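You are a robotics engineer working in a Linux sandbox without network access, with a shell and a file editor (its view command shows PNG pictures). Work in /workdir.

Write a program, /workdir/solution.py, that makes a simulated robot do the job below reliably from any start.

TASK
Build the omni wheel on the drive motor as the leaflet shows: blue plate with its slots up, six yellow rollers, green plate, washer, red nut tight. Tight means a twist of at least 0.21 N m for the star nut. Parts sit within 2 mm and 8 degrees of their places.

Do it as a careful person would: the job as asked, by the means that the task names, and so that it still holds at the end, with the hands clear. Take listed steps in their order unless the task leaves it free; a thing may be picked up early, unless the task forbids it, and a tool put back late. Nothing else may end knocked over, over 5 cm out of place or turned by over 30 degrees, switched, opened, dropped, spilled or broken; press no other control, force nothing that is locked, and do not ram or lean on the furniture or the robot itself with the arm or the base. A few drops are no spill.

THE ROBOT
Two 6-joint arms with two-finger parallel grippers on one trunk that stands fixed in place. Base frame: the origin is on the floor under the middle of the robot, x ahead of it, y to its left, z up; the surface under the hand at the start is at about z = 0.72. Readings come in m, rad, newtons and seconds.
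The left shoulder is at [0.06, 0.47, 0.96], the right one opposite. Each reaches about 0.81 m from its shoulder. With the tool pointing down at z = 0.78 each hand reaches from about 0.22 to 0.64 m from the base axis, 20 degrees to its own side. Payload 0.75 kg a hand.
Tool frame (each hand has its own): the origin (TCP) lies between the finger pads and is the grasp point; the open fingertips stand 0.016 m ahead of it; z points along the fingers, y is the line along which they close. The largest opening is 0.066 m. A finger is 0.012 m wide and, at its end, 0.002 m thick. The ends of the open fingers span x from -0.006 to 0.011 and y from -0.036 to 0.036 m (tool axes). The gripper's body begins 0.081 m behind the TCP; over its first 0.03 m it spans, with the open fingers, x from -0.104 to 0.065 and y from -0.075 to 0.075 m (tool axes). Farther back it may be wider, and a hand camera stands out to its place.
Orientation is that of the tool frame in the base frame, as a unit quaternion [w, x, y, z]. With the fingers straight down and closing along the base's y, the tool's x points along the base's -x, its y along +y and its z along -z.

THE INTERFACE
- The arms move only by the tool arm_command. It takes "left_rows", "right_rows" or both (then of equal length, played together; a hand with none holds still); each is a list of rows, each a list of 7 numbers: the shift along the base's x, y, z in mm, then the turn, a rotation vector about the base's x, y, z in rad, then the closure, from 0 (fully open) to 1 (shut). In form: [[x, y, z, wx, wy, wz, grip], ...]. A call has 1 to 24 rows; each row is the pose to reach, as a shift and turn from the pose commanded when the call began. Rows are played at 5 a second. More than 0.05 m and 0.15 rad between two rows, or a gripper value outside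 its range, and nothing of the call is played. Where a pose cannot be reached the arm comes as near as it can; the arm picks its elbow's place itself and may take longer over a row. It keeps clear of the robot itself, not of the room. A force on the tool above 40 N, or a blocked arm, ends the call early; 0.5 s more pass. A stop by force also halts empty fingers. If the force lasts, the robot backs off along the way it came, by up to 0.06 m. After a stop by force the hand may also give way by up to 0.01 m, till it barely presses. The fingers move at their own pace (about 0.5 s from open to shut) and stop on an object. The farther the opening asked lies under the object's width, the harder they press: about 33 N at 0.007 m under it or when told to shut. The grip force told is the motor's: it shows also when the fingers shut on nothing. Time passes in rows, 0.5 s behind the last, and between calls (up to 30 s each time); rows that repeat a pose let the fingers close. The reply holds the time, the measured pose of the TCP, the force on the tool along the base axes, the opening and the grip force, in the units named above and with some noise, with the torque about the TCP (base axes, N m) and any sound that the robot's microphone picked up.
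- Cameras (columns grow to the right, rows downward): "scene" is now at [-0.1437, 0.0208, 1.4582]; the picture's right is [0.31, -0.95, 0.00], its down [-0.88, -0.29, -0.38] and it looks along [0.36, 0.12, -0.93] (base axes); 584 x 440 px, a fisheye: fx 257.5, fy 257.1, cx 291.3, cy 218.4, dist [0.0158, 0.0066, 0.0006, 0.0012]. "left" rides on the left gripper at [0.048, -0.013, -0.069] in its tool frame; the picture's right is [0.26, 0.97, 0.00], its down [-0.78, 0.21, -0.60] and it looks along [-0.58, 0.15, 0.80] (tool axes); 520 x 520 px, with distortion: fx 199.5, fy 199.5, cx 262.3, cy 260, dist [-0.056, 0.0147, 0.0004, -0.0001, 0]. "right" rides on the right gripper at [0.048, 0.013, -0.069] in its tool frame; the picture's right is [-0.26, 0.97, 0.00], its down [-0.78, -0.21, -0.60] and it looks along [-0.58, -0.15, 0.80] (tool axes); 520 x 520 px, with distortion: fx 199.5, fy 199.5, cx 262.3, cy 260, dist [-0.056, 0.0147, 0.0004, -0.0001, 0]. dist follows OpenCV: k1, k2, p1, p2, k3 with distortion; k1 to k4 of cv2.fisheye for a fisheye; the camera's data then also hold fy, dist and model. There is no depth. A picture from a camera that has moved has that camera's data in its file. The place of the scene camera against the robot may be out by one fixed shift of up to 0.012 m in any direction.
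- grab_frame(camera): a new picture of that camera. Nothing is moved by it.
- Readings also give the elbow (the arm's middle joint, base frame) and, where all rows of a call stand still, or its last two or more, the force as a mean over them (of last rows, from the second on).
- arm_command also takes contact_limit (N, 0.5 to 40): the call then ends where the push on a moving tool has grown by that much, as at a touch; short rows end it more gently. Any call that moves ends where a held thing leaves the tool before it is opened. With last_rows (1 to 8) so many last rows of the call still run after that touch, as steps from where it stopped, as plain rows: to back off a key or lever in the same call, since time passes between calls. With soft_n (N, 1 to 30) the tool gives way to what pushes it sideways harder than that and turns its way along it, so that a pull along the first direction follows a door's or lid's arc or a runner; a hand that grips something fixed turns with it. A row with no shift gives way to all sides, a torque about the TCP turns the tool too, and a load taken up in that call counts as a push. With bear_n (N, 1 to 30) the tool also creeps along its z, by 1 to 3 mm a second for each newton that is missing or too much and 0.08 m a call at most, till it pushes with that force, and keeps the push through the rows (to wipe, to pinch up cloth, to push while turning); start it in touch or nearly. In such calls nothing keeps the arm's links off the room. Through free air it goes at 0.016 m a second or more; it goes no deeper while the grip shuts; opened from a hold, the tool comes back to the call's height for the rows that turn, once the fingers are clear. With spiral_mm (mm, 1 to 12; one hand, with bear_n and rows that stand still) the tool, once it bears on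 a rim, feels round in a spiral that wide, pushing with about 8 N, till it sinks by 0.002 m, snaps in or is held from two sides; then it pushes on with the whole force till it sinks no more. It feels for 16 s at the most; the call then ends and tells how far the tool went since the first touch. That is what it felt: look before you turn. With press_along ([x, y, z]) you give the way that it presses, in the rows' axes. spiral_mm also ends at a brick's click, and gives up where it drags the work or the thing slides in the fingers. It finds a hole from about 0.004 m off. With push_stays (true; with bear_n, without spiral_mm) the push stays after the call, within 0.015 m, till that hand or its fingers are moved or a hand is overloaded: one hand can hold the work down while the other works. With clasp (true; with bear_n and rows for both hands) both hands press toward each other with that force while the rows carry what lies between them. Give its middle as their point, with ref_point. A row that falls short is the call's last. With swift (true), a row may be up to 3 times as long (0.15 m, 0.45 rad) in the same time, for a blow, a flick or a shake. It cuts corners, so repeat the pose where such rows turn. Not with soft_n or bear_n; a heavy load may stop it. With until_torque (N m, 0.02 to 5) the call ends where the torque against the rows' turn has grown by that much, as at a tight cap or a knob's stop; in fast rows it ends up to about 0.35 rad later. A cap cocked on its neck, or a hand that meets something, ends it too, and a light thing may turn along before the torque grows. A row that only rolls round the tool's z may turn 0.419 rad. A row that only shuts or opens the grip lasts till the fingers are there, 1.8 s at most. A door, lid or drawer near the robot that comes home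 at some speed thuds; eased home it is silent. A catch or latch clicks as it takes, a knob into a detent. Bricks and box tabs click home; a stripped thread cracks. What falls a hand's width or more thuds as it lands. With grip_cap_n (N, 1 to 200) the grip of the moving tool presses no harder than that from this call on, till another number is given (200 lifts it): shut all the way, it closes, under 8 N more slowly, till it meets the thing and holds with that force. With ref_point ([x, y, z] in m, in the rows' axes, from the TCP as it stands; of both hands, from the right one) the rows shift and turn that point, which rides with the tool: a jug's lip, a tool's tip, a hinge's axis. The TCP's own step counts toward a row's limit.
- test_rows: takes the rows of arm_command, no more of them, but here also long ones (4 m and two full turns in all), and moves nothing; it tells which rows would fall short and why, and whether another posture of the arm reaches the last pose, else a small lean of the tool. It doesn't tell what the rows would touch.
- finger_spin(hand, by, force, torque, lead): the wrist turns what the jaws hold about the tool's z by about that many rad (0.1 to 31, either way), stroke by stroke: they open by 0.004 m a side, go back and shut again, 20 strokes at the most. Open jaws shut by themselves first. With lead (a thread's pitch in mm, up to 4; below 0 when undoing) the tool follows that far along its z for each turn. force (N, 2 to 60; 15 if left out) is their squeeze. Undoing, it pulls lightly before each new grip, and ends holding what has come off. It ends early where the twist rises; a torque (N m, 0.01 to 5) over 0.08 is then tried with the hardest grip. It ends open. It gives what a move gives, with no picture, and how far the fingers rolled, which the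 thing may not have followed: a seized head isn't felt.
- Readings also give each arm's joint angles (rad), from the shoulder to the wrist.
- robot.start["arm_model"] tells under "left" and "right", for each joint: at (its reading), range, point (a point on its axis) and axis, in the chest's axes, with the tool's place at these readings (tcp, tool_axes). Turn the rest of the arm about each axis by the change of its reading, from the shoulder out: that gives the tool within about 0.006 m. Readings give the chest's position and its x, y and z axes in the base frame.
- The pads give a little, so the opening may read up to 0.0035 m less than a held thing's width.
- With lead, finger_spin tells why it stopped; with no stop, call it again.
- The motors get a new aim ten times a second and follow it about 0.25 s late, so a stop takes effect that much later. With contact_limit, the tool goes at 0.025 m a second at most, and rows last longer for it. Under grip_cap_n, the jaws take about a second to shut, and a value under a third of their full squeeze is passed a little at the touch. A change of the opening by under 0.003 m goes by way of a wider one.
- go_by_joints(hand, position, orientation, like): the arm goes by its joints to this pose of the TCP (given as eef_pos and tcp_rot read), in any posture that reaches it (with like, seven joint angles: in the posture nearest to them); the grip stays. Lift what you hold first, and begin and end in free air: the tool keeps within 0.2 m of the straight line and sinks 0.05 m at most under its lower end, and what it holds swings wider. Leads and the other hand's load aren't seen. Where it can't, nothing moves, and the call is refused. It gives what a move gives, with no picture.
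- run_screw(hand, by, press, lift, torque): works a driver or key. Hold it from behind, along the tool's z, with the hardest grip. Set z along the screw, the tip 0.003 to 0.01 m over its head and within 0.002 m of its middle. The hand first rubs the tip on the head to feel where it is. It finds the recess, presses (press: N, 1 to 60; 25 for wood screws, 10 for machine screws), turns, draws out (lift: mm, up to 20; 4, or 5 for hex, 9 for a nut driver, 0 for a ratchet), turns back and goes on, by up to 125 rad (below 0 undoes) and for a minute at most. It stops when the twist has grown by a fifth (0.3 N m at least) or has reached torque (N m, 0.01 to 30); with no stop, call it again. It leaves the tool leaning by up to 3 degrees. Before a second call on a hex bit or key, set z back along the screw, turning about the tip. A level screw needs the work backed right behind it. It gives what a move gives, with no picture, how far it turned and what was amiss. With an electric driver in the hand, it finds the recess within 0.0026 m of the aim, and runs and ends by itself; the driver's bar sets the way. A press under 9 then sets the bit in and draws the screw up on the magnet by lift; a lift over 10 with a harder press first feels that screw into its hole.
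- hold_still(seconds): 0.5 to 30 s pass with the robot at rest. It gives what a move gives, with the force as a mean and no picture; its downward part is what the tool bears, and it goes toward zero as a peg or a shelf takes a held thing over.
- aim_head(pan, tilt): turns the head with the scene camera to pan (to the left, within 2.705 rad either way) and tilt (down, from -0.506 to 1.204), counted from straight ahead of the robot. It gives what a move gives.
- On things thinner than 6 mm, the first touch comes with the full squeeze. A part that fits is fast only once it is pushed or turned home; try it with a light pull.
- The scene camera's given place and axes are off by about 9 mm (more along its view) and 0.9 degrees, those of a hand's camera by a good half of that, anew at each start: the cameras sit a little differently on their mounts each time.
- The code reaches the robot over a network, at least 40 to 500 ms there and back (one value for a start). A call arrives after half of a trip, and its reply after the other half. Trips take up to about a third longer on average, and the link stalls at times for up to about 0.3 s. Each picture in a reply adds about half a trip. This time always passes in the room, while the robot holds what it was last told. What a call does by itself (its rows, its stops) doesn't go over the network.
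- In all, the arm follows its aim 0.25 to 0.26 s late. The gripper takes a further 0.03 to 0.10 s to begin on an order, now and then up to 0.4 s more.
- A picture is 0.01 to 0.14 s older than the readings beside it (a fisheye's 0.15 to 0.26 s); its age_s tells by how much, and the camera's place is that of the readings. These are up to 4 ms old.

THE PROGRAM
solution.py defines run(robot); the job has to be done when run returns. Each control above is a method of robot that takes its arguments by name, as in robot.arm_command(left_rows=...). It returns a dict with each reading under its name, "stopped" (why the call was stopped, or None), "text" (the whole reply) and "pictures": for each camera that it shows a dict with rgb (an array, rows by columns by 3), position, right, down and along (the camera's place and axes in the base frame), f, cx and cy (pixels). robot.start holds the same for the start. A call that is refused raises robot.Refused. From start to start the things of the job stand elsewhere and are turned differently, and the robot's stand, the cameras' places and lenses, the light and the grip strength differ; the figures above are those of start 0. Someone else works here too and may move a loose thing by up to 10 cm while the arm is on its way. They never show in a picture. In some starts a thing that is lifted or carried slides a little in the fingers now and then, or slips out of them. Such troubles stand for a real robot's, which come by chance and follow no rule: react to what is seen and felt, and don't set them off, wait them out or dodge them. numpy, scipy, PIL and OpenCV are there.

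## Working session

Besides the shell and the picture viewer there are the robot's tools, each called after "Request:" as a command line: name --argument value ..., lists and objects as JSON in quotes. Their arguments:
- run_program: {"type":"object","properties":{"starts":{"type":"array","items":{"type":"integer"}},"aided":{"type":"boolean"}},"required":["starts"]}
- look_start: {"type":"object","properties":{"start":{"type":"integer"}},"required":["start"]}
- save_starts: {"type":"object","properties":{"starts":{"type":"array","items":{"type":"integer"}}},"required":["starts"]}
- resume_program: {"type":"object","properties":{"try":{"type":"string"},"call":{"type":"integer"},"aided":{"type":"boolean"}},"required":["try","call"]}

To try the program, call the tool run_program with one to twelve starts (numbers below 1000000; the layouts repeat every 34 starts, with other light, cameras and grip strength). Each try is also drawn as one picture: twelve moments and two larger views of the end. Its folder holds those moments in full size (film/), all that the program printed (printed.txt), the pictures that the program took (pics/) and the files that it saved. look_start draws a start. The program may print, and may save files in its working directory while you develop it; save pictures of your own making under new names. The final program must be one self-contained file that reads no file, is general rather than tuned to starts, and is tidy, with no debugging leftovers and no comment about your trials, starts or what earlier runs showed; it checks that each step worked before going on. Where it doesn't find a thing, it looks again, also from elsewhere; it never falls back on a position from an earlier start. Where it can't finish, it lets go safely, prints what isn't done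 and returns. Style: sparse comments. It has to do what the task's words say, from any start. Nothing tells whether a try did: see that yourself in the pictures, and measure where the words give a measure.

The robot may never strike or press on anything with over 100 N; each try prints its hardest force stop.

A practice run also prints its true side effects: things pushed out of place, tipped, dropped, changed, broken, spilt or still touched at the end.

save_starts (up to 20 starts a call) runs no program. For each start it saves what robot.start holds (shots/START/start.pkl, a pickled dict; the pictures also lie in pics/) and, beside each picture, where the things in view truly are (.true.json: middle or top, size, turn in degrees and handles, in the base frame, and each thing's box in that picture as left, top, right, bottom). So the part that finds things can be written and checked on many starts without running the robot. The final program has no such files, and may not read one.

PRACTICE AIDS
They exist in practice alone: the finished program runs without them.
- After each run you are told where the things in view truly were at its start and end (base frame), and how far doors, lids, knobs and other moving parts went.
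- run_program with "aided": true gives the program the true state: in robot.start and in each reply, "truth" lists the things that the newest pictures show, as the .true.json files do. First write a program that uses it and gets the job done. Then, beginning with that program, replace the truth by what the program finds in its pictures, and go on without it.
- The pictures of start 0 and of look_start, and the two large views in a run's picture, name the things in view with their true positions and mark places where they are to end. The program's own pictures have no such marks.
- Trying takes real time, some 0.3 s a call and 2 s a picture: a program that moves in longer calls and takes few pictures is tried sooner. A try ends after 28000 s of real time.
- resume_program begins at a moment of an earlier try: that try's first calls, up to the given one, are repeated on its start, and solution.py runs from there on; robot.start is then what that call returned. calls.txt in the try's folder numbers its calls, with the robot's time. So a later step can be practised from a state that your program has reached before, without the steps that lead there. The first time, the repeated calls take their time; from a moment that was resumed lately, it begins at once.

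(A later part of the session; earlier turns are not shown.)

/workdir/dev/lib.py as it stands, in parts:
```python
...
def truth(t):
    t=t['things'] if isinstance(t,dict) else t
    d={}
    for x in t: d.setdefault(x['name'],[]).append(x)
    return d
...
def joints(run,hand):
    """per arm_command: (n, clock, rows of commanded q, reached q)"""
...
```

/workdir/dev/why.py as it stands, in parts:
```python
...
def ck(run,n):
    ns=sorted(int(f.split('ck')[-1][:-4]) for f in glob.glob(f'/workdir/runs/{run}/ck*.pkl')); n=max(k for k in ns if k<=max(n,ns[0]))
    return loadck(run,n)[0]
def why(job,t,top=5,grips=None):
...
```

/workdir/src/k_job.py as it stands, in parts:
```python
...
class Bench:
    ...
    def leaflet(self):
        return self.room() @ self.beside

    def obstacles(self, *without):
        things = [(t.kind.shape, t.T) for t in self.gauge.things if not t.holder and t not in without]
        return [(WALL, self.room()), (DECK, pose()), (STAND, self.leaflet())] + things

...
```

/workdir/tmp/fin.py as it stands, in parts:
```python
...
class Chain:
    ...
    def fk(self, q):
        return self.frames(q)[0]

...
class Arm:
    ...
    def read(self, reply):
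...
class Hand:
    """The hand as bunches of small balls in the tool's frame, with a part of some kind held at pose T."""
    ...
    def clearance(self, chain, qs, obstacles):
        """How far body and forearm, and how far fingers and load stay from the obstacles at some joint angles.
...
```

```bash
cd /workdir && cat dev/lib.py | head -80; cat > tmp/l111.py <<'E'
exec(open('/workdir/dev/why.py').read())
import pickle
log=pickle.load(open('/workdir/runs/029_start111/log.pkl','rb'))
print(type(log), len(log))
print(log[0].keys() if hasattr(log[0],'keys') else log[0][:2])
E
python3 tmp/l111.py; cat dev/calls.py
```

```text
import os; os.environ['OPENBLAS_NUM_THREADS']='1'
from scipy.spatial import cKDTree
import glob,pickle,json,os,time,sys
def L(*a): pass
for _f in sorted(glob.glob('/workdir/src/*.py')): exec(compile(open(_f).read(),_f,'exec'))
np.set_printoptions(precision=4,suppress=True,linewidth=200)
def loadview(path):
    d=json.load(open(path[:-4]+'.json')); d['rgb']=cv2.imread(path)[:,:,::-1].copy(); return View(d)
def draw(view,items,r=None,size=520,centre=None,text=''):
    """items: (shape,T,creases,others)"""
    P=[]
    for it in items:
        idx,uv,n=outline(view,it[0],it[1],it[2] if len(it)>2 else ()); P.append(uv)
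    A=P[0] if len(P[0]) else np.array([[0,0],[520,520.]])
    c=(A.min(0)+A.max(0))/2 if centre is None else np.array(centre,float); r=r or (A.max(0)-A.min(0)).max()/2*1.15+4
    s=size/2/r; M=np.array([[s,0,size/2-s*c[0]],[0,s,size/2-s*c[1]]])
    im=cv2.warpAffine(np.clip(view.rgb,0,255).astype(np.uint8)[:,:,::-1].copy(),M,(size,size),flags=cv2.INTER_CUBIC)
    for uv,col in zip(P,[(0,0,255),(255,0,255),(0,255,0),(255,255,0)]*9):
        for q in uv*s+M[:,2]: cv2.circle(im,(int(q[0]*8),int(q[1]*8)),6,col,-1,cv2.LINE_AA,3)
    cv2.putText(im,text,(4,16),0,0.5,(0,255,255),1)
    return im
def sheet(ims,cols,out='/workdir/tmp/a.png'):
    ims=list(ims); H=max(i.shape[0] for i in ims);W=max(i.shape[1] for i in ims)
    ims=[cv2.copyMakeBorder(i,0,H-i.shape[0],0,W-i.shape[1],0) for i in ims]
    while len(ims)%cols: ims.append(ims[0]*0)
    cv2.imwrite(out,np.vstack([np.hstack(ims[i:i+cols]) for i in range(0,len(ims),cols)]))
def orthoim(view,T,z,half,res,img=None):
    g=np.arange(-half,half+1e-9,res); X,Y=np.meshgrid(g,-g)
    uv=view.project(apply(T,np.stack([X,Y,X*0+z],-1)*MM)).astype(np.float32)
    return cv2.remap(view.rgb if img is None else img,uv,None,cv2.INTER_CUBIC)
def truth(t):
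    t=t['things'] if isinstance(t,dict) else t
    d={}
    for x in t: d.setdefault(x['name'],[]).append(x)
    return d
def tune(build,par,obs,colour,iters=4,free=None,spans=(4,2,2),verbose=True):
    """obs: list of [view,T,others]; par: dict. Joint fit of dimensions and poses."""
    names=free or list(par)
    for it in range(iters):
        S=build(**par); Sd=[build(**{**par,n:par[n]+0.25}) for n in names]
        key=lambda D:np.c_[D.points,2e-3*(D.n1+D.n2)]; Sd=[D.points[cKDTree(key(D)).query(key(S))[1]]-S.points for D in Sd]; Sd=[e-S.tangents*(e*S.tangents).sum(1)[:,None] for e in Sd]; Sd=[e*(np.linalg.norm(e,axis=1)<0.6e-3)[:,None] for e in Sd]
        H=np.zeros((len(names),)*2); g=np.zeros(len(names)); sh=[]
        for o in obs:
            v=o[0]; oth=o[2] if len(o)>2 else ()
            f=fit_shape(v,S,o[1],colour,oth,spans=spans); o[1]=T=f.T; sh.append((f.share,f.count))
            idx,uv,n=outline(v,S,T,oth)
            if len(idx)<12: continue
            off,sure=colour_edges(v,colour,uv,n,2.5) if colour else plain_edges(v,uv,n,2.5)
            X=apply(T,S.points[idx]); slope=np.stack([((v.project(X+1e-5*e)-uv)*n).sum(1) for e in np.eye(3)],1)/1e-5
            J=np.c_[slope,np.cross(X-T[:3,3],slope)]; K=[]
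            for e in Sd: K.append(((e[idx]@T[:3,:3].T)*slope).sum(1)/0.25)
            K=np.array(K).T; w=sure/(1+(off/0.9)**2)**2*np.minimum(S.lengths[idx]*v.f[0]/X[:,2],4)/4
            A=J.T@(J*w[:,None])+np.diag([1e2]*3+[1.]*3); B=J.T@(K*w[:,None]); Ai=np.linalg.inv(A)
            H+=K.T@(K*w[:,None])-B.T@Ai@B; g+=K.T@(w*off)-B.T@Ai@(J.T@(w*off))
        d=np.linalg.solve(H+np.eye(len(names))*2,g)
        for n,x in zip(names,d): par[n]+=float(np.clip(1.3*x,-1.5,1.5))
        if verbose: print(np.round(np.mean(sh,0),3),{k:round(x,2) for k,x in par.items()})
    return par
def run8(s):
    sh,_=pickle.load(open(f'/workdir/runs/008_start{s}/log.pkl','rb')); C=pickle.load(open(f'/workdir/tmp/cams{s}.pkl','rb')); T=truth(sh[0]['truth'])
    l=T['wheel leaflet'][0]; S=pose([*l['centre'][:2],0.72],rz((l['yaw']+90)*DEG)); V=[]
    for i,o in enumerate(sh):
        v=View(o['pic']); v.read=v.T; v.T=C.get(i,v.T); v.tag=o['tag']; v.o=o; v.i=i; V.append(v)
    return V,T,S
def grid(im,half,res,step=10):
    im=np.clip(im,0,255).astype(np.uint8)[:,:,::-1].copy(); n=im.shape[0]
    for k in np.arange(-half//step*step,half+1,step):
        p=int(round((k+half)/res)); c=(0,255,255) if k else (0,0,255)
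        cv2.line(im,(p,0),(p,6),c); cv2.line(im,(0,p),(6,p),c); cv2.line(im,(p,n-7),(p,n),c); cv2.line(im,(n-7,p),(n,p),c)
    return im
def joints(run,hand):
    """per arm_command: (n, clock, rows of commanded q, reached q)"""
    F,C=pickle.load(open(f'/workdir/runs/{run}/log.pkl','rb'))
    class R: pass
    r=R(); r.start=pickle.load(open(f"/workdir/shots/{int(run.split('start')[1])%34}/start.pkl",'rb')); a=Arm(r,hand); out=[]; T=None
    for n,name,k,rep in C:
        if name=='go_by_joints' and k['hand']==hand: T=pose(k['position'],Rotation.from_quat(np.roll(k['orientation'],-1)).as_matrix())
        if name=='arm_command' and hand+'_rows' in k and T is not None:
            rows=np.array(k[hand+'_rows']); P=[nudged(T,x[:6]*[1e-3,1e-3,1e-3,1,1,1]) for x in rows]; T=P[-1]; a.read(rep)
            out.append((n,rep['clock'],np.array([a.chain.ik(p) for p in P]),a.q.copy(),rows,rep))
<class 'tuple'> 2
[{'n': 8, 'cam': 'left', 'name': 'motor', 'T': array([[ 0.4237,  0.9058,  0.0089, -0.0068],
       [ 0.6773, -0.3233,  0.6608, -0.1201],
       [ 0.6014, -0.274 , -0.7505,  0.2527],
       [ 0.    ,  0.    ,  0.    ,  1.    ]]), 'share': np.float64(0.8177045787035887), 'count': np.float64(252.69070113198302), 'odd': np.float64(3.1146525519795154), 'blur': np.float64(17.643110109107187), 'd': array([-0.0122,  0.0103,  0.0043, -0.0404, -0.0159, -0.0514]), 'opening': 0.0658, 'lens': array([[ 0.2582, -0.7754, -0.5763,  0.048 ],
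       [ 0.9661,  0.2077,  0.1534, -0.0126],
       [ 0.0007, -0.5963,  0.8027, -0.0693],
       [ 0.    ,  0.    ,  0.    ,  1.    ]]), 'camera': array([[ 0.3987,  0.6737,  0.6222,  0.3757],
       [ 0.9163, -0.2649, -0.3004,  0.1988],
       [-0.0376,  0.6898, -0.723 ,  0.9897],
       [ 0.    ,  0.    ,  0.    ,  1.    ]]), 'others': []}, {'n': 10, 'cam': 'left', 'name': 'motor', 'T': array([[-0.3738,  0.9249, -0.0697,  0.0036],
       [ 0.5721,  0.2891,  0.7676, -0.1141],
       [ 0.7301,  0.2471, -0.6372,  0.212 ],
       [ 0.    ,  0.    ,  0.    ,  1.    ]]), 'share': np.float64(0.723100951356255), 'count': np.float64(260.2496139400994), 'odd': np.float64(2.3540313072665366), 'blur': np.float64(3.6649873910164454), 'd': array([ 0.0018,  0.0021,  0.0018, -0.004 ,  0.0064,  0.01  ]), 'opening': 0.0658, 'lens': array([[ 0.2579, -0.7769, -0.5745,  0.0475],
       [ 0.9662,  0.2069,  0.1539, -0.0128],
       [-0.0007, -0.5947,  0.8039, -0.0695],
       [ 0.    ,  0.    ,  0.    ,  1.    ]]), 'camera': array([[-0.3738,  0.5724,  0.7298,  0.356 ],
       [ 0.9257,  0.2796,  0.2548,  0.1464],
       [-0.0582,  0.7708, -0.6344,  0.943 ],
       [ 0.    ,  0.    ,  0.    ,  1.    ]]), 'others': []}]
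"""python3 dev/calls.py RUN a b [t]"""
import pickle,sys,numpy as np
np.set_printoptions(precision=4,suppress=True,linewidth=220)
F,C=pickle.load(open(f'/workdir/runs/{sys.argv[1]}/log.pkl','rb'))
for n,name,k,r in C:
    if int(sys.argv[2])<=n<=int(sys.argv[3]):
        if name=='grab_frame': print(n,'grab'); continue
        h='left' if 'left_rows' in k or k.get('hand')=='left' else 'right'
        rows=np.array(k.get(h+'_rows',[[0]*7]))
        print(n,f"{r['clock']:.0f}",name[:3],h[0],len(rows),rows[-1].round(2),{a:b for a,b in k.items() if 'rows' not in a and name!='go_by_joints'},'pos',(np.array(r[h+'_eef_pos'])*1e3).round(1),'F',r[h+'_wrist_force'],'T',r[h+'_ft_torque'],'open',r[h+'_opening'],r[h+'_grip_force'],(r['stopped'] or '')[:60])
        if len(sys.argv)>4: print('   ',r['text'][:600].replace('\n',' | '))
```

View /workdir/runs/029_start111/film/06_94s.png

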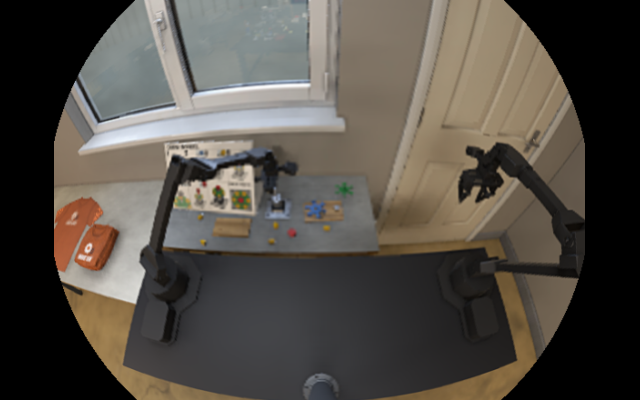

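```bash
cd /workdir && sed -n 80,140p dev/lib.py; cat > tmp/l111.py <<'E'
exec(open('/workdir/dev/why.py').read())
import pickle
F,C=pickle.load(open('/workdir/runs/029_start111/log.pkl','rb'))
for n,name,k,r in C:
    if 'truth' in r and r['truth']:
        T=truth(r['truth'])
        if 'wheel leaflet' in T and n<70: l=T['wheel leaflet'][0]; print(n,l['centre'],l['yaw'],l.get('size'), [ (m['centre'],m['yaw']) for m in T.get('drive motor',[])])
job=ck('029_start111',25); a=job.arms[0]
print(job.motor.T[:3,3],job.leaflet()[:3,3])
out=joints('029_start111','left')
job2=ck('029_start111',47); a=job2.arms[0]
obs=job2.obstacles(); names=['wall','deck','stand']+[x.kind.name for x in job2.gauge.things if not x.holder]
hand=Hand(0.0195,0,a.held.kind,a.held.T)
for n,t,Q,q,rows,rep in out[0] if isinstance(out,tuple) else out:
    if n in(46,49,52):
        print(n)
        for i,qq in enumerate(list(Q)+[q]):
            cl=[(c.min(),nm,part) for nm,o in zip(names,obs) for c,part in zip(hand.clearance(a.true,[qq],[o])[:2],('body','finger'))]; cl.sort()
            print('  ',i,(a.true.fk(qq)[:3,3]*1e3).round(),qq.round(2),' '.join(f'{p}-{n} {c*1e3:.1f}' for c,n,p in cl[:3]))
E
python3 tmp/l111.py
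```

```text
            out.append((n,rep['clock'],np.array([a.chain.ik(p) for p in P]),a.q.copy(),rows,rep))
            if rep['stopped']: T=a.chain.fk(a.q)
    return a,out
KINDS={k.name:k for k in (MOTOR,BLUE,GREEN,ROLLER,WASHER,NUT)}
def loadrun(run):
    """fits, calls, {call number: picture path}"""
    F,C=pickle.load(open(f'/workdir/runs/{run}/log.pkl','rb'))
    files=sorted((f for f in glob.glob(f'/workdir/runs/{run}/pics/*.png') if not os.path.basename(f).startswith('000')),key=lambda f:int(os.path.basename(f).split('_')[0]))
    grabs=[c[0] for c in C if c[1]=='grab_frame']
    return F,C,dict(zip(grabs[::-1],files[::-1]))
def showfits(run,ids,cols=3,size=440,r=None):
    F,C,P=loadrun(run); ims=[]
    for i in ids:
        f=F[i]; v=loadview(P[f['n']] if f['n'] else f"/workdir/runs/{run}/pics/000_{f['cam']}.png")
        fg=fingers(f['opening']); shape=KINDS[f['name']].shape if f['name'] in KINDS else fg
        oth=[(fg,inv(f['lens']))]+[(KINDS[n].shape,inv(f['camera'])@T) for n,T in f['others'] if np.linalg.norm((inv(f['camera'])@T-f['T'])[:3,3])<0.15] if shape is not fg else []
        ims.append(draw(v,[(shape,f['T'],oth)],size=size,r=r,text=f"#{i} {f['name']} {f['share']:.2f}"))
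    sheet(ims,cols)
import io
def loadck(run,n):
    import __main__
    d={k:v for k,v in globals().items() if isinstance(v,(Kind,Shape,Grip)) or (isinstance(v,type) and v.__module__==Job.__module__)}
    for k,v in list(d.items()):
        if isinstance(v,Kind): d.update({f'{k}.{i}':g for i,g in enumerate(v.grips)})
    class U(pickle.Unpickler):
        def persistent_load(s,n): return None if n=='robot' else d[n]
    return U(open(f'/workdir/runs/{run}/ck{n}.pkl','rb')).load()
2 [0.539, 0.446, 0.853] -92.0 [0.42, 0.193, 0.265] []
3 [0.539, 0.446, 0.853] -92.0 [0.42, 0.193, 0.265] []
4 [0.539, 0.446, 0.853] -92.0 [0.42, 0.193, 0.265] []
5 [0.539, 0.446, 0.853] -92.0 [0.42, 0.193, 0.265] []
6 [0.539, 0.446, 0.853] -92.0 [0.42, 0.193, 0.265] []
7 [0.539, 0.446, 0.853] -92.0 [0.42, 0.193, 0.265] []
8 [0.539, 0.446, 0.853] -92.0 [0.42, 0.193, 0.265] []
9 [0.539, 0.446, 0.853] -92.0 [0.42, 0.193, 0.265] []
10 [0.539, 0.446, 0.853] -92.0 [0.42, 0.193, 0.265] []
11 [0.539, 0.446, 0.853] -92.0 [0.42, 0.193, 0.265] []
12 [0.539, 0.446, 0.853] -92.0 [0.42, 0.193, 0.265] []
13 [0.539, 0.446, 0.853] -92.0 [0.42, 0.193, 0.265] []
14 [0.539, 0.446, 0.853] -92.0 [0.42, 0.193, 0.265] []
15 [0.539, 0.446, 0.853] -92.0 [0.42, 0.193, 0.265] []
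16 [0.539, 0.446, 0.853] -92.0 [0.42, 0.193, 0.265] []
17 [0.539, 0.446, 0.853] -92.0 [0.42, 0.193, 0.265] []
18 [0.539, 0.446, 0.853] -92.0 [0.42, 0.193, 0.265] []
19 [0.539, 0.446, 0.853] -92.0 [0.42, 0.193, 0.265] []
20 [0.539, 0.446, 0.853] -92.0 [0.42, 0.193, 0.265] []
21 [0.539, 0.446, 0.853] -92.0 [0.42, 0.193, 0.265] []
22 [0.539, 0.446, 0.853] -92.0 [0.42, 0.193, 0.265] []
23 [0.539, 0.446, 0.853] -92.0 [0.42, 0.193, 0.265] []
24 [0.539, 0.446, 0.853] -92.0 [0.42, 0.193, 0.265] []
25 [0.539, 0.446, 0.853] -92.0 [0.42, 0.193, 0.265] []
26 [0.539, 0.446, 0.853] -92.0 [0.42, 0.193, 0.265] []
27 [0.539, 0.446, 0.853] -92.0 [0.42, 0.193, 0.265] []
28 [0.539, 0.446, 0.853] -92.0 [0.42, 0.193, 0.265] []
29 [0.539, 0.446, 0.853] -92.0 [0.42, 0.193, 0.265] []
30 [0.539, 0.446, 0.853] -92.0 [0.42, 0.193, 0.265] []
31 [0.539, 0.446, 0.853] -92.0 [0.42, 0.193, 0.265] []
32 [0.539, 0.446, 0.853] -92.0 [0.42, 0.193, 0.265] []
33 [0.539, 0.446, 0.853] -92.0 [0.42, 0.193, 0.265] []
34 [0.539, 0.446, 0.853] -92.0 [0.42, 0.193, 0.265] []
35 [0.539, 0.446, 0.853] -92.0 [0.42, 0.193, 0.265] []
36 [0.539, 0.446, 0.853] -92.0 [0.42, 0.193, 0.265] []
37 [0.539, 0.446, 0.853] -92.0 [0.42, 0.193, 0.265] []
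38 [0.539, 0.446, 0.853] -92.0 [0.42, 0.193, 0.265] []
39 [0.539, 0.446, 0.853] -92.0 [0.42, 0.193, 0.265] []
40 [0.539, 0.446, 0.853] -92.0 [0.42, 0.193, 0.265] []
41 [0.539, 0.446, 0.853] -92.0 [0.42, 0.193, 0.265] []
42 [0.539, 0.446, 0.853] -92.0 [0.42, 0.193, 0.265] []
43 [0.539, 0.446, 0.853] -92.0 [0.42, 0.193, 0.265] []
44 [0.539, 0.446, 0.853] -92.0 [0.42, 0.193, 0.265] []
45 [0.539, 0.446, 0.853] -92.0 [0.42, 0.193, 0.265] []
46 [0.528, 0.459, 0.853] -95.0 [0.42, 0.193, 0.265] []
47 [0.528, 0.459, 0.853] -95.0 [0.42, 0.193, 0.265] []
48 [0.528, 0.459, 0.853] -95.0 [0.42, 0.193, 0.265] []
49 [0.517, 0.466, 0.853] -98.0 [0.42, 0.193, 0.265] []
50 [0.517, 0.466, 0.853] -98.0 [0.42, 0.193, 0.265] []
51 [0.517, 0.466, 0.853] -98.0 [0.42, 0.193, 0.265] []
52 [0.499, 0.469, 0.853] -102.0 [0.42, 0.193, 0.265] []
53 [0.499, 0.469, 0.853] -102.0 [0.42, 0.193, 0.265] []
54 [0.499, 0.469, 0.853] -102.0 [0.42, 0.193, 0.265] []
55 [0.436, 0.485, 0.853] -118.0 [0.42, 0.193, 0.265] []
56 [0.409, 0.492, 0.853] -125.0 [0.42, 0.193, 0.265] []
57 [0.409, 0.492, 0.853] -125.0 [0.42, 0.193, 0.265] []
58 [0.409, 0.492, 0.853] -125.0 [0.42, 0.193, 0.265] []
59 [0.409, 0.492, 0.853] -125.0 [0.42, 0.193, 0.265] []
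60 [0.409, 0.492, 0.853] -125.0 [0.42, 0.193, 0.265] []
61 [0.409, 0.492, 0.853] -125.0 [0.42, 0.193, 0.265] []
62 [0.409, 0.492, 0.853] -125.0 [0.42, 0.193, 0.265] []
63 [0.408, 0.492, 0.853] -126.0 [0.42, 0.193, 0.265] []
64 [0.407, 0.493, 0.853] -126.0 [0.42, 0.193, 0.265] []
65 [0.407, 0.493, 0.853] -126.0 [0.42, 0.193, 0.265] []
66 [0.407, 0.493, 0.853] -126.0 [0.42, 0.193, 0.265] []
67 [0.407, 0.493, 0.853] -126.0 [0.42, 0.193, 0.265] []
68 [0.407, 0.493, 0.853] -126.0 [0.42, 0.193, 0.265] []
69 [0.407, 0.493, 0.853] -126.0 [0.42, 0.193, 0.265] []
[0.4419 0.1717 0.719 ] [0.5269 0.4542 0.72  ]Traceback (most recent call last):
  File "/workdir/tmp/l111.py", line 14, in <module>
    for n,t,Q,q,rows,rep in out[0] if isinstance(out,tuple) else out:
                            ^^^^^^^^^^^^^^^^^^^^^^^^^^^^^^^^^^^^^^^^
TypeError: 'Arm' object is not iterable
```

```bash
cd /workdir && sed -i 's/out\[0\] if isinstance(out,tuple) else out/out[1]/; s/and n<70/and n<3/' tmp/l111.py && python3 tmp/l111.py; cat src/i_scene.py | sed -n 1,140p
```

```text
2 [0.539, 0.446, 0.853] -92.0 [0.42, 0.193, 0.265] []
[0.4419 0.1717 0.719 ] [0.5269 0.4542 0.72  ]
46
   0 [531. 161. 784.] [-0.58  0.86  1.16 -0.03  0.94  1.55] body-stand 5.9 body-motor 15.0 body-wall 23.9
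   1 [521. 149. 788.] [-0.6   0.84  1.17 -0.04  0.94  1.41] body-motor 8.1 body-stand 15.7 finger-motor 23.8
   2 [511. 138. 792.] [-0.63  0.83  1.18 -0.04  0.94  1.28] body-motor 12.0 finger-motor 22.5 body-stand 25.9
   3 [501. 127. 796.] [-0.65  0.82  1.19 -0.05  0.95  1.14] finger-motor 15.6 body-motor 17.0 body-blue plate 30.0
   4 [490. 116. 801.] [-0.68  0.81  1.19 -0.06  0.95  1.01] finger-motor 16.2 body-motor 26.0 body-blue plate 30.0
   5 [479. 106. 805.] [-0.7   0.8   1.2  -0.06  0.96  0.88] body-motor 16.4 finger-motor 27.8 body-blue plate 30.0
   6 [468.  95. 809.] [-0.73  0.78  1.21 -0.07  0.96  0.74] body-motor 17.3 body-blue plate 30.0 finger-blue plate 30.0
   7 [457.  86. 814.] [-0.75  0.77  1.22 -0.08  0.97  0.61] body-motor 26.3 body-blue plate 30.0 finger-blue plate 30.0
   8 [445.  76. 818.] [-0.78  0.76  1.23 -0.08  0.97  0.47] body-blue plate 30.0 finger-blue plate 30.0 body-deck 30.0
   9 [433.  67. 822.] [-0.8   0.75  1.24 -0.09  0.98  0.34] body-blue plate 30.0 finger-blue plate 30.0 body-deck 30.0
   10 [421.  59. 826.] [-0.83  0.73  1.24 -0.1   0.98  0.2 ] body-blue plate 30.0 finger-blue plate 30.0 body-deck 30.0
   11 [408.  50. 830.] [-0.85  0.72  1.25 -0.11  0.99  0.07] body-blue plate 30.0 finger-blue plate 30.0 body-deck 30.0
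   12 [396.  42. 834.] [-0.88  0.71  1.26 -0.11  0.99 -0.07] body-blue plate 30.0 finger-blue plate 30.0 body-deck 30.0
   13 [383.  35. 839.] [-0.9   0.7   1.27 -0.12  0.99 -0.2 ] body-blue plate 30.0 finger-blue plate 30.0 body-deck 30.0
   14 [370.  28. 843.] [-0.92  0.69  1.28 -0.13  1.   -0.33] body-blue plate 30.0 finger-blue plate 30.0 body-deck 30.0
   15 [356.  21. 847.] [-0.95  0.67  1.28 -0.13  1.   -0.47] body-blue plate 30.0 finger-blue plate 30.0 body-deck 30.0
   16 [343.  15. 851.] [-0.97  0.66  1.29 -0.14  1.01 -0.6 ] body-blue plate 30.0 finger-blue plate 30.0 body-deck 30.0
   17 [330.   9. 855.] [-1.    0.65  1.3  -0.15  1.01 -0.74] body-blue plate 30.0 finger-blue plate 30.0 body-deck 30.0
   18 [316.   4. 859.] [-1.02  0.64  1.31 -0.15  1.02 -0.87] body-blue plate 30.0 finger-blue plate 30.0 body-deck 30.0
   19 [302.  -1. 863.] [-1.05  0.62  1.32 -0.16  1.02 -1.01] body-blue plate 30.0 finger-blue plate 30.0 body-deck 30.0
   20 [302.  -2. 821.] [-1.05  0.7   1.34 -0.17  0.94 -0.99] body-blue plate 30.0 finger-blue plate 30.0 body-deck 30.0
   21 [302.  -1. 785.] [-1.05  0.75  1.36 -0.17  0.86 -0.97] body-blue plate 30.0 finger-blue plate 30.0 body-deck 30.0
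   22 [302.  -1. 785.] [-1.05  0.75  1.36 -0.17  0.86 -0.97] body-blue plate 30.0 finger-blue plate 30.0 body-deck 30.0
   23 [302.  -1. 785.] [-1.05  0.75  1.36 -0.17  0.86 -0.97] body-blue plate 30.0 finger-blue plate 30.0 body-deck 30.0
   24 [513. 201. 765.] [-0.54  0.85  1.24 -0.    0.99  0.89] body-stand -29.0 body-motor -4.5 finger-stand 6.4
49
   0 [516. 197. 778.] [-0.55  0.82  1.24  0.    0.99  0.88] body-stand -25.4 body-motor 4.1 finger-stand 9.9
   1 [508. 186. 778.] [-0.57  0.82  1.25 -0.    0.98  0.73] body-stand -15.4 body-motor 7.0 finger-motor 13.7
   2 [502. 177. 779.] [-0.59  0.81  1.26  0.    0.97  0.59] body-stand -5.5 body-motor 5.4 finger-motor 6.1
   3 [495. 167. 779.] [-0.62  0.8   1.27  0.    0.96  0.45] finger-motor -1.6 body-stand 5.4 body-motor 7.4
   4 [487. 158. 780.] [-0.64  0.8   1.28  0.01  0.95  0.3 ] body-motor -1.5 finger-motor 2.7 body-stand 16.8
   5 [480. 148. 781.] [-0.66  0.79  1.3   0.01  0.94  0.16] body-motor -5.9 finger-motor 6.9 body-stand 24.6
   6 [472. 139. 781.] [-0.68  0.79  1.31  0.01  0.93  0.02] body-motor -4.4 finger-motor 9.8 body-stand 28.9
   7 [464. 130. 782.] [-0.71  0.78  1.32  0.01  0.92 -0.13] body-motor -1.9 finger-motor 5.3 body-blue plate 30.0
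   8 [456. 122. 783.] [-0.73  0.77  1.33  0.01  0.91 -0.27] finger-motor -1.4 body-motor 9.5 body-blue plate 30.0
   9 [447. 113. 784.] [-0.75  0.77  1.34  0.01  0.9  -0.41] finger-motor 6.3 body-motor 12.4 body-blue plate 30.0
   10 [438. 105. 784.] [-0.78  0.76  1.35  0.01  0.89 -0.55] body-motor 11.9 finger-motor 16.7 body-blue plate 30.0
   11 [430.  97. 785.] [-0.8   0.75  1.36  0.02  0.88 -0.7 ] body-motor 14.2 finger-motor 22.5 finger-blue plate 23.4
   12 [421.  89. 786.] [-0.82  0.75  1.37  0.02  0.87 -0.84] body-motor 18.1 finger-blue plate 21.3 finger-motor 29.0
   13 [411.  81. 786.] [-0.85  0.74  1.38  0.02  0.86 -0.98] finger-blue plate 18.4 body-blue plate 30.0 body-deck 30.0
   14 [402.  74. 787.] [-0.87  0.73  1.39  0.02  0.85 -1.13] finger-blue plate 19.4 body-blue plate 30.0 body-deck 30.0
   15 [392.  66. 788.] [-0.89  0.73  1.4   0.02  0.84 -1.27] finger-blue plate 20.0 body-blue plate 30.0 body-deck 30.0
   16 [383.  59. 788.] [-0.91  0.72  1.41  0.02  0.83 -1.41] finger-blue plate 20.9 body-blue plate 30.0 body-deck 30.0
   17 [373.  53. 789.] [-0.94  0.71  1.42  0.02  0.82 -1.56] finger-blue plate 21.7 body-blue plate 30.0 body-deck 30.0
   18 [363.  46. 790.] [-0.96  0.71  1.43  0.02  0.81 -1.7 ] finger-blue plate 22.5 body-blue plate 30.0 body-deck 30.0
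   19 [353.  40. 791.] [-0.98  0.7   1.45  0.03  0.8  -1.84] finger-blue plate 25.3 body-blue plate 30.0 body-deck 30.0
   20 [342.  34. 791.] [-1.01  0.69  1.46  0.03  0.79 -1.99] body-blue plate 30.0 finger-blue plate 30.0 body-deck 30.0
   21 [332.  28. 792.] [-1.03  0.69  1.47  0.03  0.78 -2.13] body-blue plate 30.0 finger-blue plate 30.0 body-deck 30.0
   22 [332.  28. 792.] [-1.03  0.69  1.47  0.03  0.78 -2.13] body-blue plate 30.0 finger-blue plate 30.0 body-deck 30.0
   23 [332.  28. 792.] [-1.03  0.69  1.47  0.03  0.78 -2.13] body-blue plate 30.0 finger-blue plate 30.0 body-deck 30.0
   24 [504. 224. 765.] [-0.53  0.82  1.31  0.04  1.01  0.61] body-stand -26.5 finger-stand -20.1 body-motor -4.7
52
   0 [507. 219. 777.] [-0.54  0.79  1.31  0.05  1.    0.6 ] body-stand -22.5 finger-stand -15.9 body-motor 2.6
   1 [482. 188. 779.] [-0.6   0.77  1.34  0.01  0.98  0.47] finger-motor -2.4 body-stand 0.8 body-motor 7.7
   2 [456. 159. 780.] [-0.66  0.75  1.37 -0.04  0.96  0.33] finger-motor -10.4 body-motor 5.1 body-stand 22.4
   3 [428. 132. 782.] [-0.72  0.73  1.41 -0.08  0.94  0.2 ] finger-motor -5.8 body-motor 9.3 body-blue plate 30.0
   4 [399. 108. 784.] [-0.79  0.71  1.44 -0.12  0.92  0.06] body-motor 9.9 finger-motor 20.6 body-blue plate 30.0
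   5 [368.  87. 786.] [-0.85  0.69  1.48 -0.16  0.9  -0.07] body-motor 29.2 body-blue plate 30.0 finger-blue plate 30.0
   6 [336.  68. 788.] [-0.91  0.67  1.51 -0.2   0.88 -0.21] body-blue plate 30.0 finger-blue plate 30.0 body-deck 30.0
   7 [303.  51. 791.] [-0.97  0.65  1.54 -0.24  0.86 -0.34] body-blue plate 30.0 finger-blue plate 30.0 body-deck 30.0
   8 [303.  51. 791.] [-0.97  0.65  1.54 -0.24  0.86 -0.34] body-blue plate 30.0 finger-blue plate 30.0 body-deck 30.0
   9 [303.  51. 791.] [-0.97  0.65  1.54 -0.24  0.86 -0.34] body-blue plate 30.0 finger-blue plate 30.0 body-deck 30.0
   10 [475. 239. 763.] [-0.52  0.75  1.44  0.    0.98  0.28] body-stand -40.9 finger-stand -27.4 body-motor -6.4
# ---------------------------------------------------------------- finding things

LEAFLET = Shape([box((0, -210, 0), (1, 210, 300))], 4 * MM, creases=True)
# Coloured drawings on the leaflet: mm to the right of its middle, and up from its lower edge.
DRAWINGS = {"blue": [(-49, 216), (-18, 254)],
            "yellow": [(87, 254), (-194, 26), (-111, 26), (177, 60), (117, 60)],
            "green": [(152, 218), (186, 251), (-153, 22), (48, 95)],
            "red": [(-16, 123), (-51, 91), (48, 113), (147, 60)]}
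BESIDE_LEAFLET = np.array([-0.087, -0.288, 0])


def find_leaflet(view):
    """The pose on the table under the leaflet's middle, and a score for it from 0 to 1."""
    spots = [(cv2.GaussianBlur(cv2.dilate(view.colour(name), np.ones((3, 3))), (0, 0), 1.5),
              apply(LEAFLET_FACE, np.array([(0, -u, v) for u, v in at]) * MM)) for name, at in DRAWINGS.items()]
    grid = np.meshgrid(np.arange(0.3, 0.85, 0.008), np.arange(-0.5, 0.9, 0.008), [TABLE])
    feet = np.stack(grid, -1).reshape(-1, 1, 3)
    best = (0.0, None)
    for yaw in np.arange(-12, 13, 3) * DEG:
        score = sum(np.sqrt(view.sample(image, view.pixels(feet + at @ rz(yaw).T))).mean(1) for image, at in spots) / 4
        best = max(best, (score.max(), pose(feet[score.argmax(), 0], rz(yaw))), key=lambda b: b[0])
    score, leaflet = best
    if leaflet is None:
        return None, 0.0
    T = inv(view.T) @ leaflet @ LEAFLET_FACE
    back = np.kron(np.eye(2), view.T[:3, :3].T)
    firm = back @ np.diag(np.array([0.03, 0.02, 0.02, 0.012, 0.012, 0.05]) ** -2) @ back.T
    leaflet = view.T @ fit_shape(view, LEAFLET, T, None, (), (T, firm), (5, 4, 3, 2, 2)).T @ inv(LEAFLET_FACE)
    return pose(leaflet[:3, 3], rz(heading(leaflet[:3, 0]))), score


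def place_leaflet(views, T):
    """Shifts and turns the leaflet on the table till its edges lie on those in the hands' pictures."""
    corners = np.array([(0, -210, 300), (0, -210, 0), (0, 210, 0), (0, 210, 300)]) * MM
    rim = np.vstack([np.linspace(a, b, 32)[1:-1] for a, b in zip(corners, corners[1:])])
    outward = np.repeat([[0, -1, 0], [0, 0, -1], [0, 1, 0]], 30, 0)
    for step, count in ((3 * MM, 9), (1 * MM, 3)):
        X = apply(LEAFLET_FACE, rim + outward * np.array([-1.8, -0.6, 0.6, 1.8])[:, None, None] * max(step, 2 * MM))
        shifts = np.mgrid[-count:count + 1, -count:count + 1, 0:1].reshape(3, -1).T * step
        tries = []
        for a in np.arange(-count, count + 1) * step / 0.24:
            turned, score = T @ pose(R=rz(a)), 0
            for view in views:
                P = apply(inv(view.T), apply(turned, X) + shifts[:, None, None])
                uv = view.project(P)
                c = np.log(view.sample(view.rgb, uv) + 20)
                seen = (view.inside(uv) & (P[..., 2] > 0.03) & (c.mean(-1) > np.log(60))).all(1)
                inner, outer = c[:, :2], c[:, 2:]
                rise = np.linalg.norm((inner - outer).mean(1), axis=-1) - np.linalg.norm(np.ptp(inner, axis=1), axis=-1)
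                score = score + (np.clip(rise, 0, 0.2) * seen).sum(1)
            tries.append((score.max(), shifted(turned, shifts[score.argmax()])))
        T = max(tries, key=lambda t: t[0])[1]
    return T


def find_motor(view, leaflet):
    """The motor's place in the head's picture."""
    near = apply(leaflet, BESIDE_LEAFLET)
    _, T = max((slide_outline(view, MOTOR.shape, inv(view.T) @ pose(near, rz(a * DEG)), None, (), 16)
                for a in range(-8, 9, 4)), key=lambda t: t[0])
    return view.on_level(view.pixels(apply(view.T @ T, 0.03 * UP)), TABLE + 0.03) - 0.03 * UP


def on_table(room, X, margin=0.0):
    x, y = np.moveaxis(apply(inv(room), X)[..., :2], -1, 0)
    return (x > TABLE_X[0] + margin) & (x < TABLE_X[1] - margin) & (y > TABLE_Y[0] + margin) & (y < TABLE_Y[1] - margin)


def bare_table(view, room):
    """Points on the table, and how far each lies from anything else that the picture shows."""
    step = 4 * MM
    x, y = np.meshgrid(np.arange(*TABLE_X, step), np.arange(*TABLE_Y, step))
    X = apply(room, np.dstack([x, y, 0 * x]))
    c = np.log(view.sample(view.rgb, view.pixels(X)) + 15)
    c -= np.median(c, (0, 1))
    light = c.mean(-1)
    bare = (np.ptp(c, axis=-1) < 0.17) & (np.abs(light) < 0.6) & (np.hypot(*np.gradient(light)) < 0.06)
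    return X.reshape(-1, 3), step * ndimage.distance_transform_edt(np.pad(bare, 1))[1:-1, 1:-1].ravel()


def in_view(view, X, covers, behind=0.004):
    """Which points are seen past all covers, these being shapes and their poses in the base frame."""
    X, ok = apply(inv(view.T), X), np.ones(len(X), bool)
    for shape, T in covers:
        ok[ok] = shape.reach_from_camera(inv(view.T) @ T, unit(X[ok])) > np.linalg.norm(X[ok], axis=1) + behind
    return ok


def sightings(view, kind, room, covers, strength=0.45):
    """Middles of the patches of a part's colour that lie on the table, the most like it first."""
    level = TABLE + kind.height / 2 + 0.004
    image = view.colour(kind.colour)
    v, u = np.nonzero(image > strength)
    rays = view.rays(np.c_[u, v])
    X = view.on_level(np.c_[u, v], level)
    ok = on_table(room, X, -0.03)
    ok[ok] = in_view(view, X[ok], covers)
    mask = np.zeros(image.shape, np.uint8)
    mask[v[ok], u[ok]] = 1
    labels = ndimage.label(cv2.dilate(mask, np.ones((3, 3))))[0][v[ok], u[ok]]
    X, found = X[ok], []
    # Each pixel's share of the area as seen from the front.
    area = ((X - view.T[:3, 3]) ** 2).sum(1) / view.f.prod() * (1 if view.fisheye else rays[ok, 2] ** 3)
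    whole = min(1.7 * kind.radius ** 2, 2600 * MM ** 2)
    for label in np.unique(labels):
        points, size = X[labels == label], area[labels == label].sum() / whole
        if size < 0.15:
            continue
        count = int(np.clip(round(size + 0.1), 1, 6)) if kind is ROLLER else 1
        along = np.linalg.svd(points - points.mean(0), full_matrices=False)[2][0]
        for part in np.array_split(points[np.argsort(points @ along)], count):
            found.append((abs(np.log(size / count)), part.mean(0)))
    return [p for _, p in sorted(found, key=lambda f: f[0])]


def plastic(view, uv):
    return sum(view.sample(view.colour(name), uv) for name in HUES)


def wheel_sightings(view, kind, room, covers):
    """The place on top of the wheel, if any, that has a patch of a part's colour."""
    x, y = np.mgrid[-44:45:2, -44:45:2].reshape(2, -1) * MM
    X = apply(room, np.c_[x, y, np.full(len(x), 0.1)])
    uv = view.pixels(X)
    like = view.sample(view.colour(kind.colour), uv) if kind.colour else 1 - plastic(view, uv)
    like = like * (np.hypot(x, y) < 0.043) * in_view(view, X, covers, 0.1)
    score = ndimage.gaussian_filter(like.reshape(45, 45), 4, mode="constant").ravel()
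    return [X[score.argmax()]] if score.max() > 0.3 else []


def is_washer(view, T, facing_by):
    """Whether a ring at pose T, in the camera's frame, shows its face that much and isn't one of the coloured parts."""
    uv = view.project(apply(T, prism(ring(8.6, 24), 5, 5)))
    return -unit(T[:3, 3]) @ T[:3, 2] > facing_by and plastic(view, uv).mean() < 0.25


def is_wooden(view, T):
    """Whether a ring like the washer at pose T has the colour of the wooden holder around it."""
    def warmth(radius, z):
        c = view.sample(view.balanced(), view.pixels(apply(T, prism(ring(radius, 24), z, z))))
```

```bash
cd /workdir && sed -n '/^class Hopeless/,$p' src/e_arm.py
```

```text
class Hopeless(Exception):
    """The job can't be finished."""


class Trouble(Exception):
    """A step didn't work out."""


class Interrupted(Trouble):
    """A move ended early."""


class Arm:
    """Moves one arm to a fraction of a millimetre by leading each joint through its friction.

    A joint sticks while its aim is within some play around it; the middle and the
    half width of that play are learnt from the moves."""

    WIDE = 0.066
    PLAY = np.array([4, 10.5, 8, 3, 1.5, 3]) * 1e-3

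    def __init__(self, robot, name):
        self.robot, self.name = robot, name
        self.chain = Chain(robot.start["arm_model"][name], np.array(robot.start["chest position"]))
        self.play = np.r_[np.zeros(6), self.PLAY]
        self.doubt = np.diag(np.r_[np.full(6, 0.003), 0.3 * self.PLAY] ** 2)
        self.closure = 0.0
        self.read(robot.start)
        self.sent = self.q.copy()
        self.mount = inv(self.chain.fk(self.q)) @ View(robot.start["pictures"][name]).T
        self.true = copy.deepcopy(self.chain)
        self.held = self.grip = None
        self.adrift = False
        self.knocks = 0

    def read(self, reply):
        q = np.array(reply[self.name + "_joint angles"])[[0, 1, 3, 4, 5, 6]] * self.chain.signs
        turn = Rotation.from_quat(np.roll(reply[self.name + "_tcp_rot"], -1))
        told = pose(reply[self.name + "_eef_pos"], turn.as_matrix())
        trust = np.array([12, 12, 12, 1.5, 1.5, 1.5])
        J = trust[:, None] * self.chain.jacobian(q)
        self.q = q + np.linalg.solve(J.T @ J + np.eye(6), J.T @ (trust * gap(self.chain.fk(q), told)))
        self.opening = reply[self.name + "_opening"]
        self.squeeze = reply[self.name + "_grip_force"]
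        self.reply = reply

    def tool(self):
        return self.true.fk(self.q)

    def middle(self, q):
        return self.play[:6] - self.chain.sag(q)

    def send(self, aims, **options):
        """Plays joint aims as rows."""
        poses = [self.chain.fk(self.sent)]
        for T in map(self.chain.fk, aims):
            d = gap(poses[-1], T)
            n = 1 + int(max(np.linalg.norm(d[:3]) / 0.048, np.linalg.norm(d[3:]) / 0.145))
            poses += [nudged(poses[-1], d * (i + 1) / n) for i in range(n)]
        for i in range(0, len(poses) - 1, 24):
            rows = np.array([gap(poses[i], T) for T in poses[i + 1:i + 25]])
            self.play_rows(rows, **options)
        self.sent = np.array(aims[-1])

    def play_rows(self, rows, **options):
        rows = np.round(rows * [1e3, 1e3, 1e3, 1, 1, 1], 7)
        rows = np.c_[rows, np.full(len(rows), self.closure)]
        self.read(self.robot.arm_command(**{self.name + "_rows": rows.tolist()}, **options))
        if rows[:, 3:6].any():
            # The tool's commanded turn is met only to a few thousandths of a radian, anew each time.
            spread = 0.003 * np.linalg.pinv(self.chain.jacobian(self.q), 0.01)[:, 3:]
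            self.doubt[:6, :6] += spread @ spread.T
        short = "out of reach" in self.reply["text"]
        if self.reply["stopped"] or short:
            self.sent, self.adrift = self.q + short * self.middle(self.q), True
            if "force" in (self.reply["stopped"] or ""):
                self.knocks += 1
                if self.knocks % 3 == 0:
                    raise Hopeless("a hand keeps running into something")
            raise Interrupted(self.reply["stopped"] or "out of reach")

    def pin(self, q):
        """Goes to nearby angles by the robot's own joint move, which pins down the commanded pose."""
        aim = q + self.middle(q)
        T = self.chain.fk(aim)
        x, y, z, w = Rotation.from_matrix(T[:3, :3]).as_quat().tolist()
        with suppress(self.robot.Refused):
            self.read(self.robot.go_by_joints(hand=self.name, position=T[:3, 3].tolist(), orientation=[w, x, y, z],
                                              like=list(self.reply[self.name + "_joint angles"])))
            self.sent = aim
        self.adrift = False
        self.doubt[:6, :6] += np.eye(6) * 0.002 ** 2

    def confirm(self, q, within):
        """Makes sure that the arm has come to about these angles."""
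        if np.linalg.norm(gap(self.chain.fk(q), self.chain.fk(self.q)) * [1, 1, 1, 0.2, 0.2, 0.2]) > within:
            self.adrift = True
            raise Interrupted("the arm is held up")

    def learn(self, before, way):
        """Takes in where the joints came to rest, having last been led this way."""
        travel = np.abs(self.q - before)
        drift = 0.0002 + 0.004 * min(travel.max(), 0.5)
        self.doubt += drift ** 2 * np.diag(np.r_[0.3, 1, 1, 0.3, 0.3, 0.3, np.full(6, 0.05)])
        for j in range(6):
            slack = self.sent[j] - self.q[j] - self.middle(self.q)[j]
            if abs(slack) > self.play[6 + j]:
                side = np.sign(slack)
            elif way[j] and ((self.q[j] - before[j]) * way[j] > 0.0015 or travel[j] > 0.03):
                side = way[j]
            else:
                continue
            h = np.eye(12)[j] + side * np.eye(12)[6 + j]
            gain = self.doubt @ h / (h @ self.doubt @ h + 0.0009 ** 2)
            self.play += gain * (slack - side * self.play[6 + j])
            self.play[:6] = np.clip(self.play[:6], -0.012, 0.012)
            self.play[6:] = np.clip(self.play[6:], 0.3 * self.PLAY, 2 * self.PLAY)
            self.doubt -= np.outer(gain, h @ self.doubt)

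    def lead(self, path):
        """The aims that take the joints through these angles, and the way that each is led last."""
        last, way, aims = self.q, np.zeros(6), []
        for q in path:
            way = np.where(np.abs(q - last) > 2e-4, np.sign(q - last), way)
            if not aims:
                aims.append(last + self.middle(last) + self.play[6:] * way)
            aims.append(q + self.middle(q) + self.play[6:] * way)
            last = q
        return aims, way

    def follow(self, path, free=True, settle=0, **options):
        """Takes the joints through these angles; free says that nothing is touched on the way."""
        if self.adrift:
            self.pin(self.q)
        before, (aims, way) = self.q, self.lead(path)
        self.send(aims + aims[-1:] * settle, **options)
        L("follow", self, path[-1])
        if free:
            self.confirm(path[-1], 14 * MM)
            self.learn(before, way)

    def angles(self, T):
        q = self.true.ik(T)
        if self.chain.ease(q) < -0.1:
            raise Interrupted("out of reach")
        return q

    def glide(self, *poses, pace=0.008, turn=0.06, free=True, **options):
        """Goes along straight lines through these true poses of the tool."""
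        path = []
        for A, B in zip((self.tool(),) + poses, poses):
            d = gap(A, B)
            n = 1 + int(max(np.linalg.norm(d[:3]) / pace, np.linalg.norm(d[3:]) / turn))
            path += [self.angles(nudged(A, d * (i + 1) / n)) for i in range(n)]
        self.follow(path, free, **options)

    def slide(self, goal, point, lax=0.06, free=True):
        """Takes a point of the tool to the goal without commanding a turn, which is the most exact way.

        The higher lax is, the greater a miss is put up with rather than turning a joint back."""
        if self.adrift:
            self.pin(self.q)
        step, start = goal - apply(self.tool(), point), self.chain.fk(self.sent)
        aim = self.chain.ik(shifted(start, step))
        if aim is None:
            raise Interrupted("out of reach")
        q = self.q + aim - self.sent
        end = self.true.fk(q)
        J = lever(end[:3, 3], apply(end, point)) @ self.true.jacobian(q)
        miss = np.r_[apply(end, point) - goal, 0, 0, 0]
        per_shift = np.linalg.inv(self.chain.jacobian(aim))[:, :3]
        slack, load = aim - self.q - self.middle(q), self.sent - self.q - self.middle(self.q)
        low, high = np.minimum(-self.play[6:], load), np.maximum(self.play[6:], load)
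        grid, extra = np.mgrid[-1:1:21j, -1:1:21j, -1:1:21j].reshape(3, -1).T * [2.5, 8, 5] @ rz(q[0]).T * MM, 0
        for scale in (1, 0.2, 0.04):
            extras = extra + scale * grid
            pull = slack + extras @ per_shift.T
            moved = pull - np.clip(pull, low, high)
            off = (miss + (self.q + moved - q) @ J.T) * [1, 1, 0.5, 0.02, 0.02, 0.02]
            best = np.argmin((off ** 2).sum(1) + ((lax * extras) ** 2).sum(1))
            extra = extras[best]
        aim, before = self.chain.ik(shifted(start, step + extra)), self.q
        if aim is None:
            raise Interrupted("out of reach")
        n = 1 + int(np.linalg.norm(step) / 0.004)
        self.play_rows(np.outer(np.minimum(np.arange(1, n + 2) / n, 1), np.r_[step + extra, 0, 0, 0]))
        self.sent = aim
        L("slide", self, before, moved[best], step, extra, apply(self.tool(), point) - goal)
        if free:
            self.confirm(before + moved[best], 7.5 * MM)
            self.learn(before, np.sign(moved[best]))

    def slant(self, T):
        """The drift per height of a descent to T that leaves the most room for correcting it.

        Neither the shoulder nor the elbow should have to turn back on the way."""
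        q = self.angles(T)
        rates = np.linalg.inv(self.true.jacobian(q))[1:3, :3]
        outward = flat(q[0])
        bounds = (rates @ UP) / (rates @ outward)
        drift = (max([-0.3, *bounds[bounds < 0]]) + min([0.3, *bounds[bounds >= 0]])) / 2
        return -outward * np.clip(drift, -0.12, 0.12)

    def land(self, aim, point, gate, look, within):
        """Comes down till a point of the tool is where it would be at the pose aim().

        From gate mm above it, look() may still change the aim."""
        def above(up):
            return shifted(aim(), MM * (up * UP + min(up, 10) * self.slant(aim())))

        def miss(up):
            return gap(self.tool() @ pose(point), above(up) @ pose(point))

        for attempt in range(5):
            self.glide(above(gate + 14), above(gate + 6), pace=0.0045)
            self.slide(apply(above(gate), point), point, 0.15)
            look()
            L("gate", mmdeg(miss(gate)))
            if np.linalg.norm(miss(gate)[:2]) > 3 * MM or np.linalg.norm(miss(gate)[3:]) > 0.035:
                continue
            self.slide(apply(above(0.4 * gate), point), point, 0.12)
            for lax in (0.07, 0.04, 0.04):
                self.slide(apply(aim(), point), point, lax)
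                if np.linalg.norm(miss(0)[:3] * [1, 1, 0.4]) < within * (1 + attempt / 3):
                    L("landed", mmdeg(miss(0)))
                    return
        raise Interrupted("the arm doesn't come to its aim")

    def wiggle(self):
        """Rubs the tool round in a widening circle and to and fro about the vertical, by the wrist alone."""
        a = np.arange(1, 23) * np.pi / 4
        radius = np.interp(a, [0, 12, 16, 18], [1.5, 4.5, 4.5, 1]) * MM
        moves = np.c_[radius * np.cos(a), radius * np.sin(a), 10 * radius * np.sin(0.7 * a)]
        turns = moves @ np.linalg.pinv(self.chain.jacobian(self.q)[[0, 1, 5], 3:], 0.02).T
        self.send([self.sent + np.r_[0, 0, 0, turn] for turn in turns] + [self.sent])

    def rest(self):
        self.read(self.robot.hold_still(seconds=0.5))

    def relax(self):
        """Stops pushing on whatever the tool touches."""
        self.follow([self.q], False)

    def divide(self, a, b, step):
        """Joint angles from a to b, a row apart."""
        poses = [self.chain.fk(q) for q in np.linspace(a, b, 9)]
        rate = max(max(np.linalg.norm(d[:3]) / step, np.linalg.norm(d[3:]) / min(4 * step, 0.12))
                   for d in map(gap, poses, poses[1:]))
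        return list(np.linspace(a, b, 2 + int(8 * rate))[1:])

    def jaws(self, width, **options):
        closure = float(np.clip(1 - width / self.WIDE, 0, 1))
        if closure != self.closure:
            self.closure = closure
            self.play_rows(np.zeros((2, 6)), **options)
```

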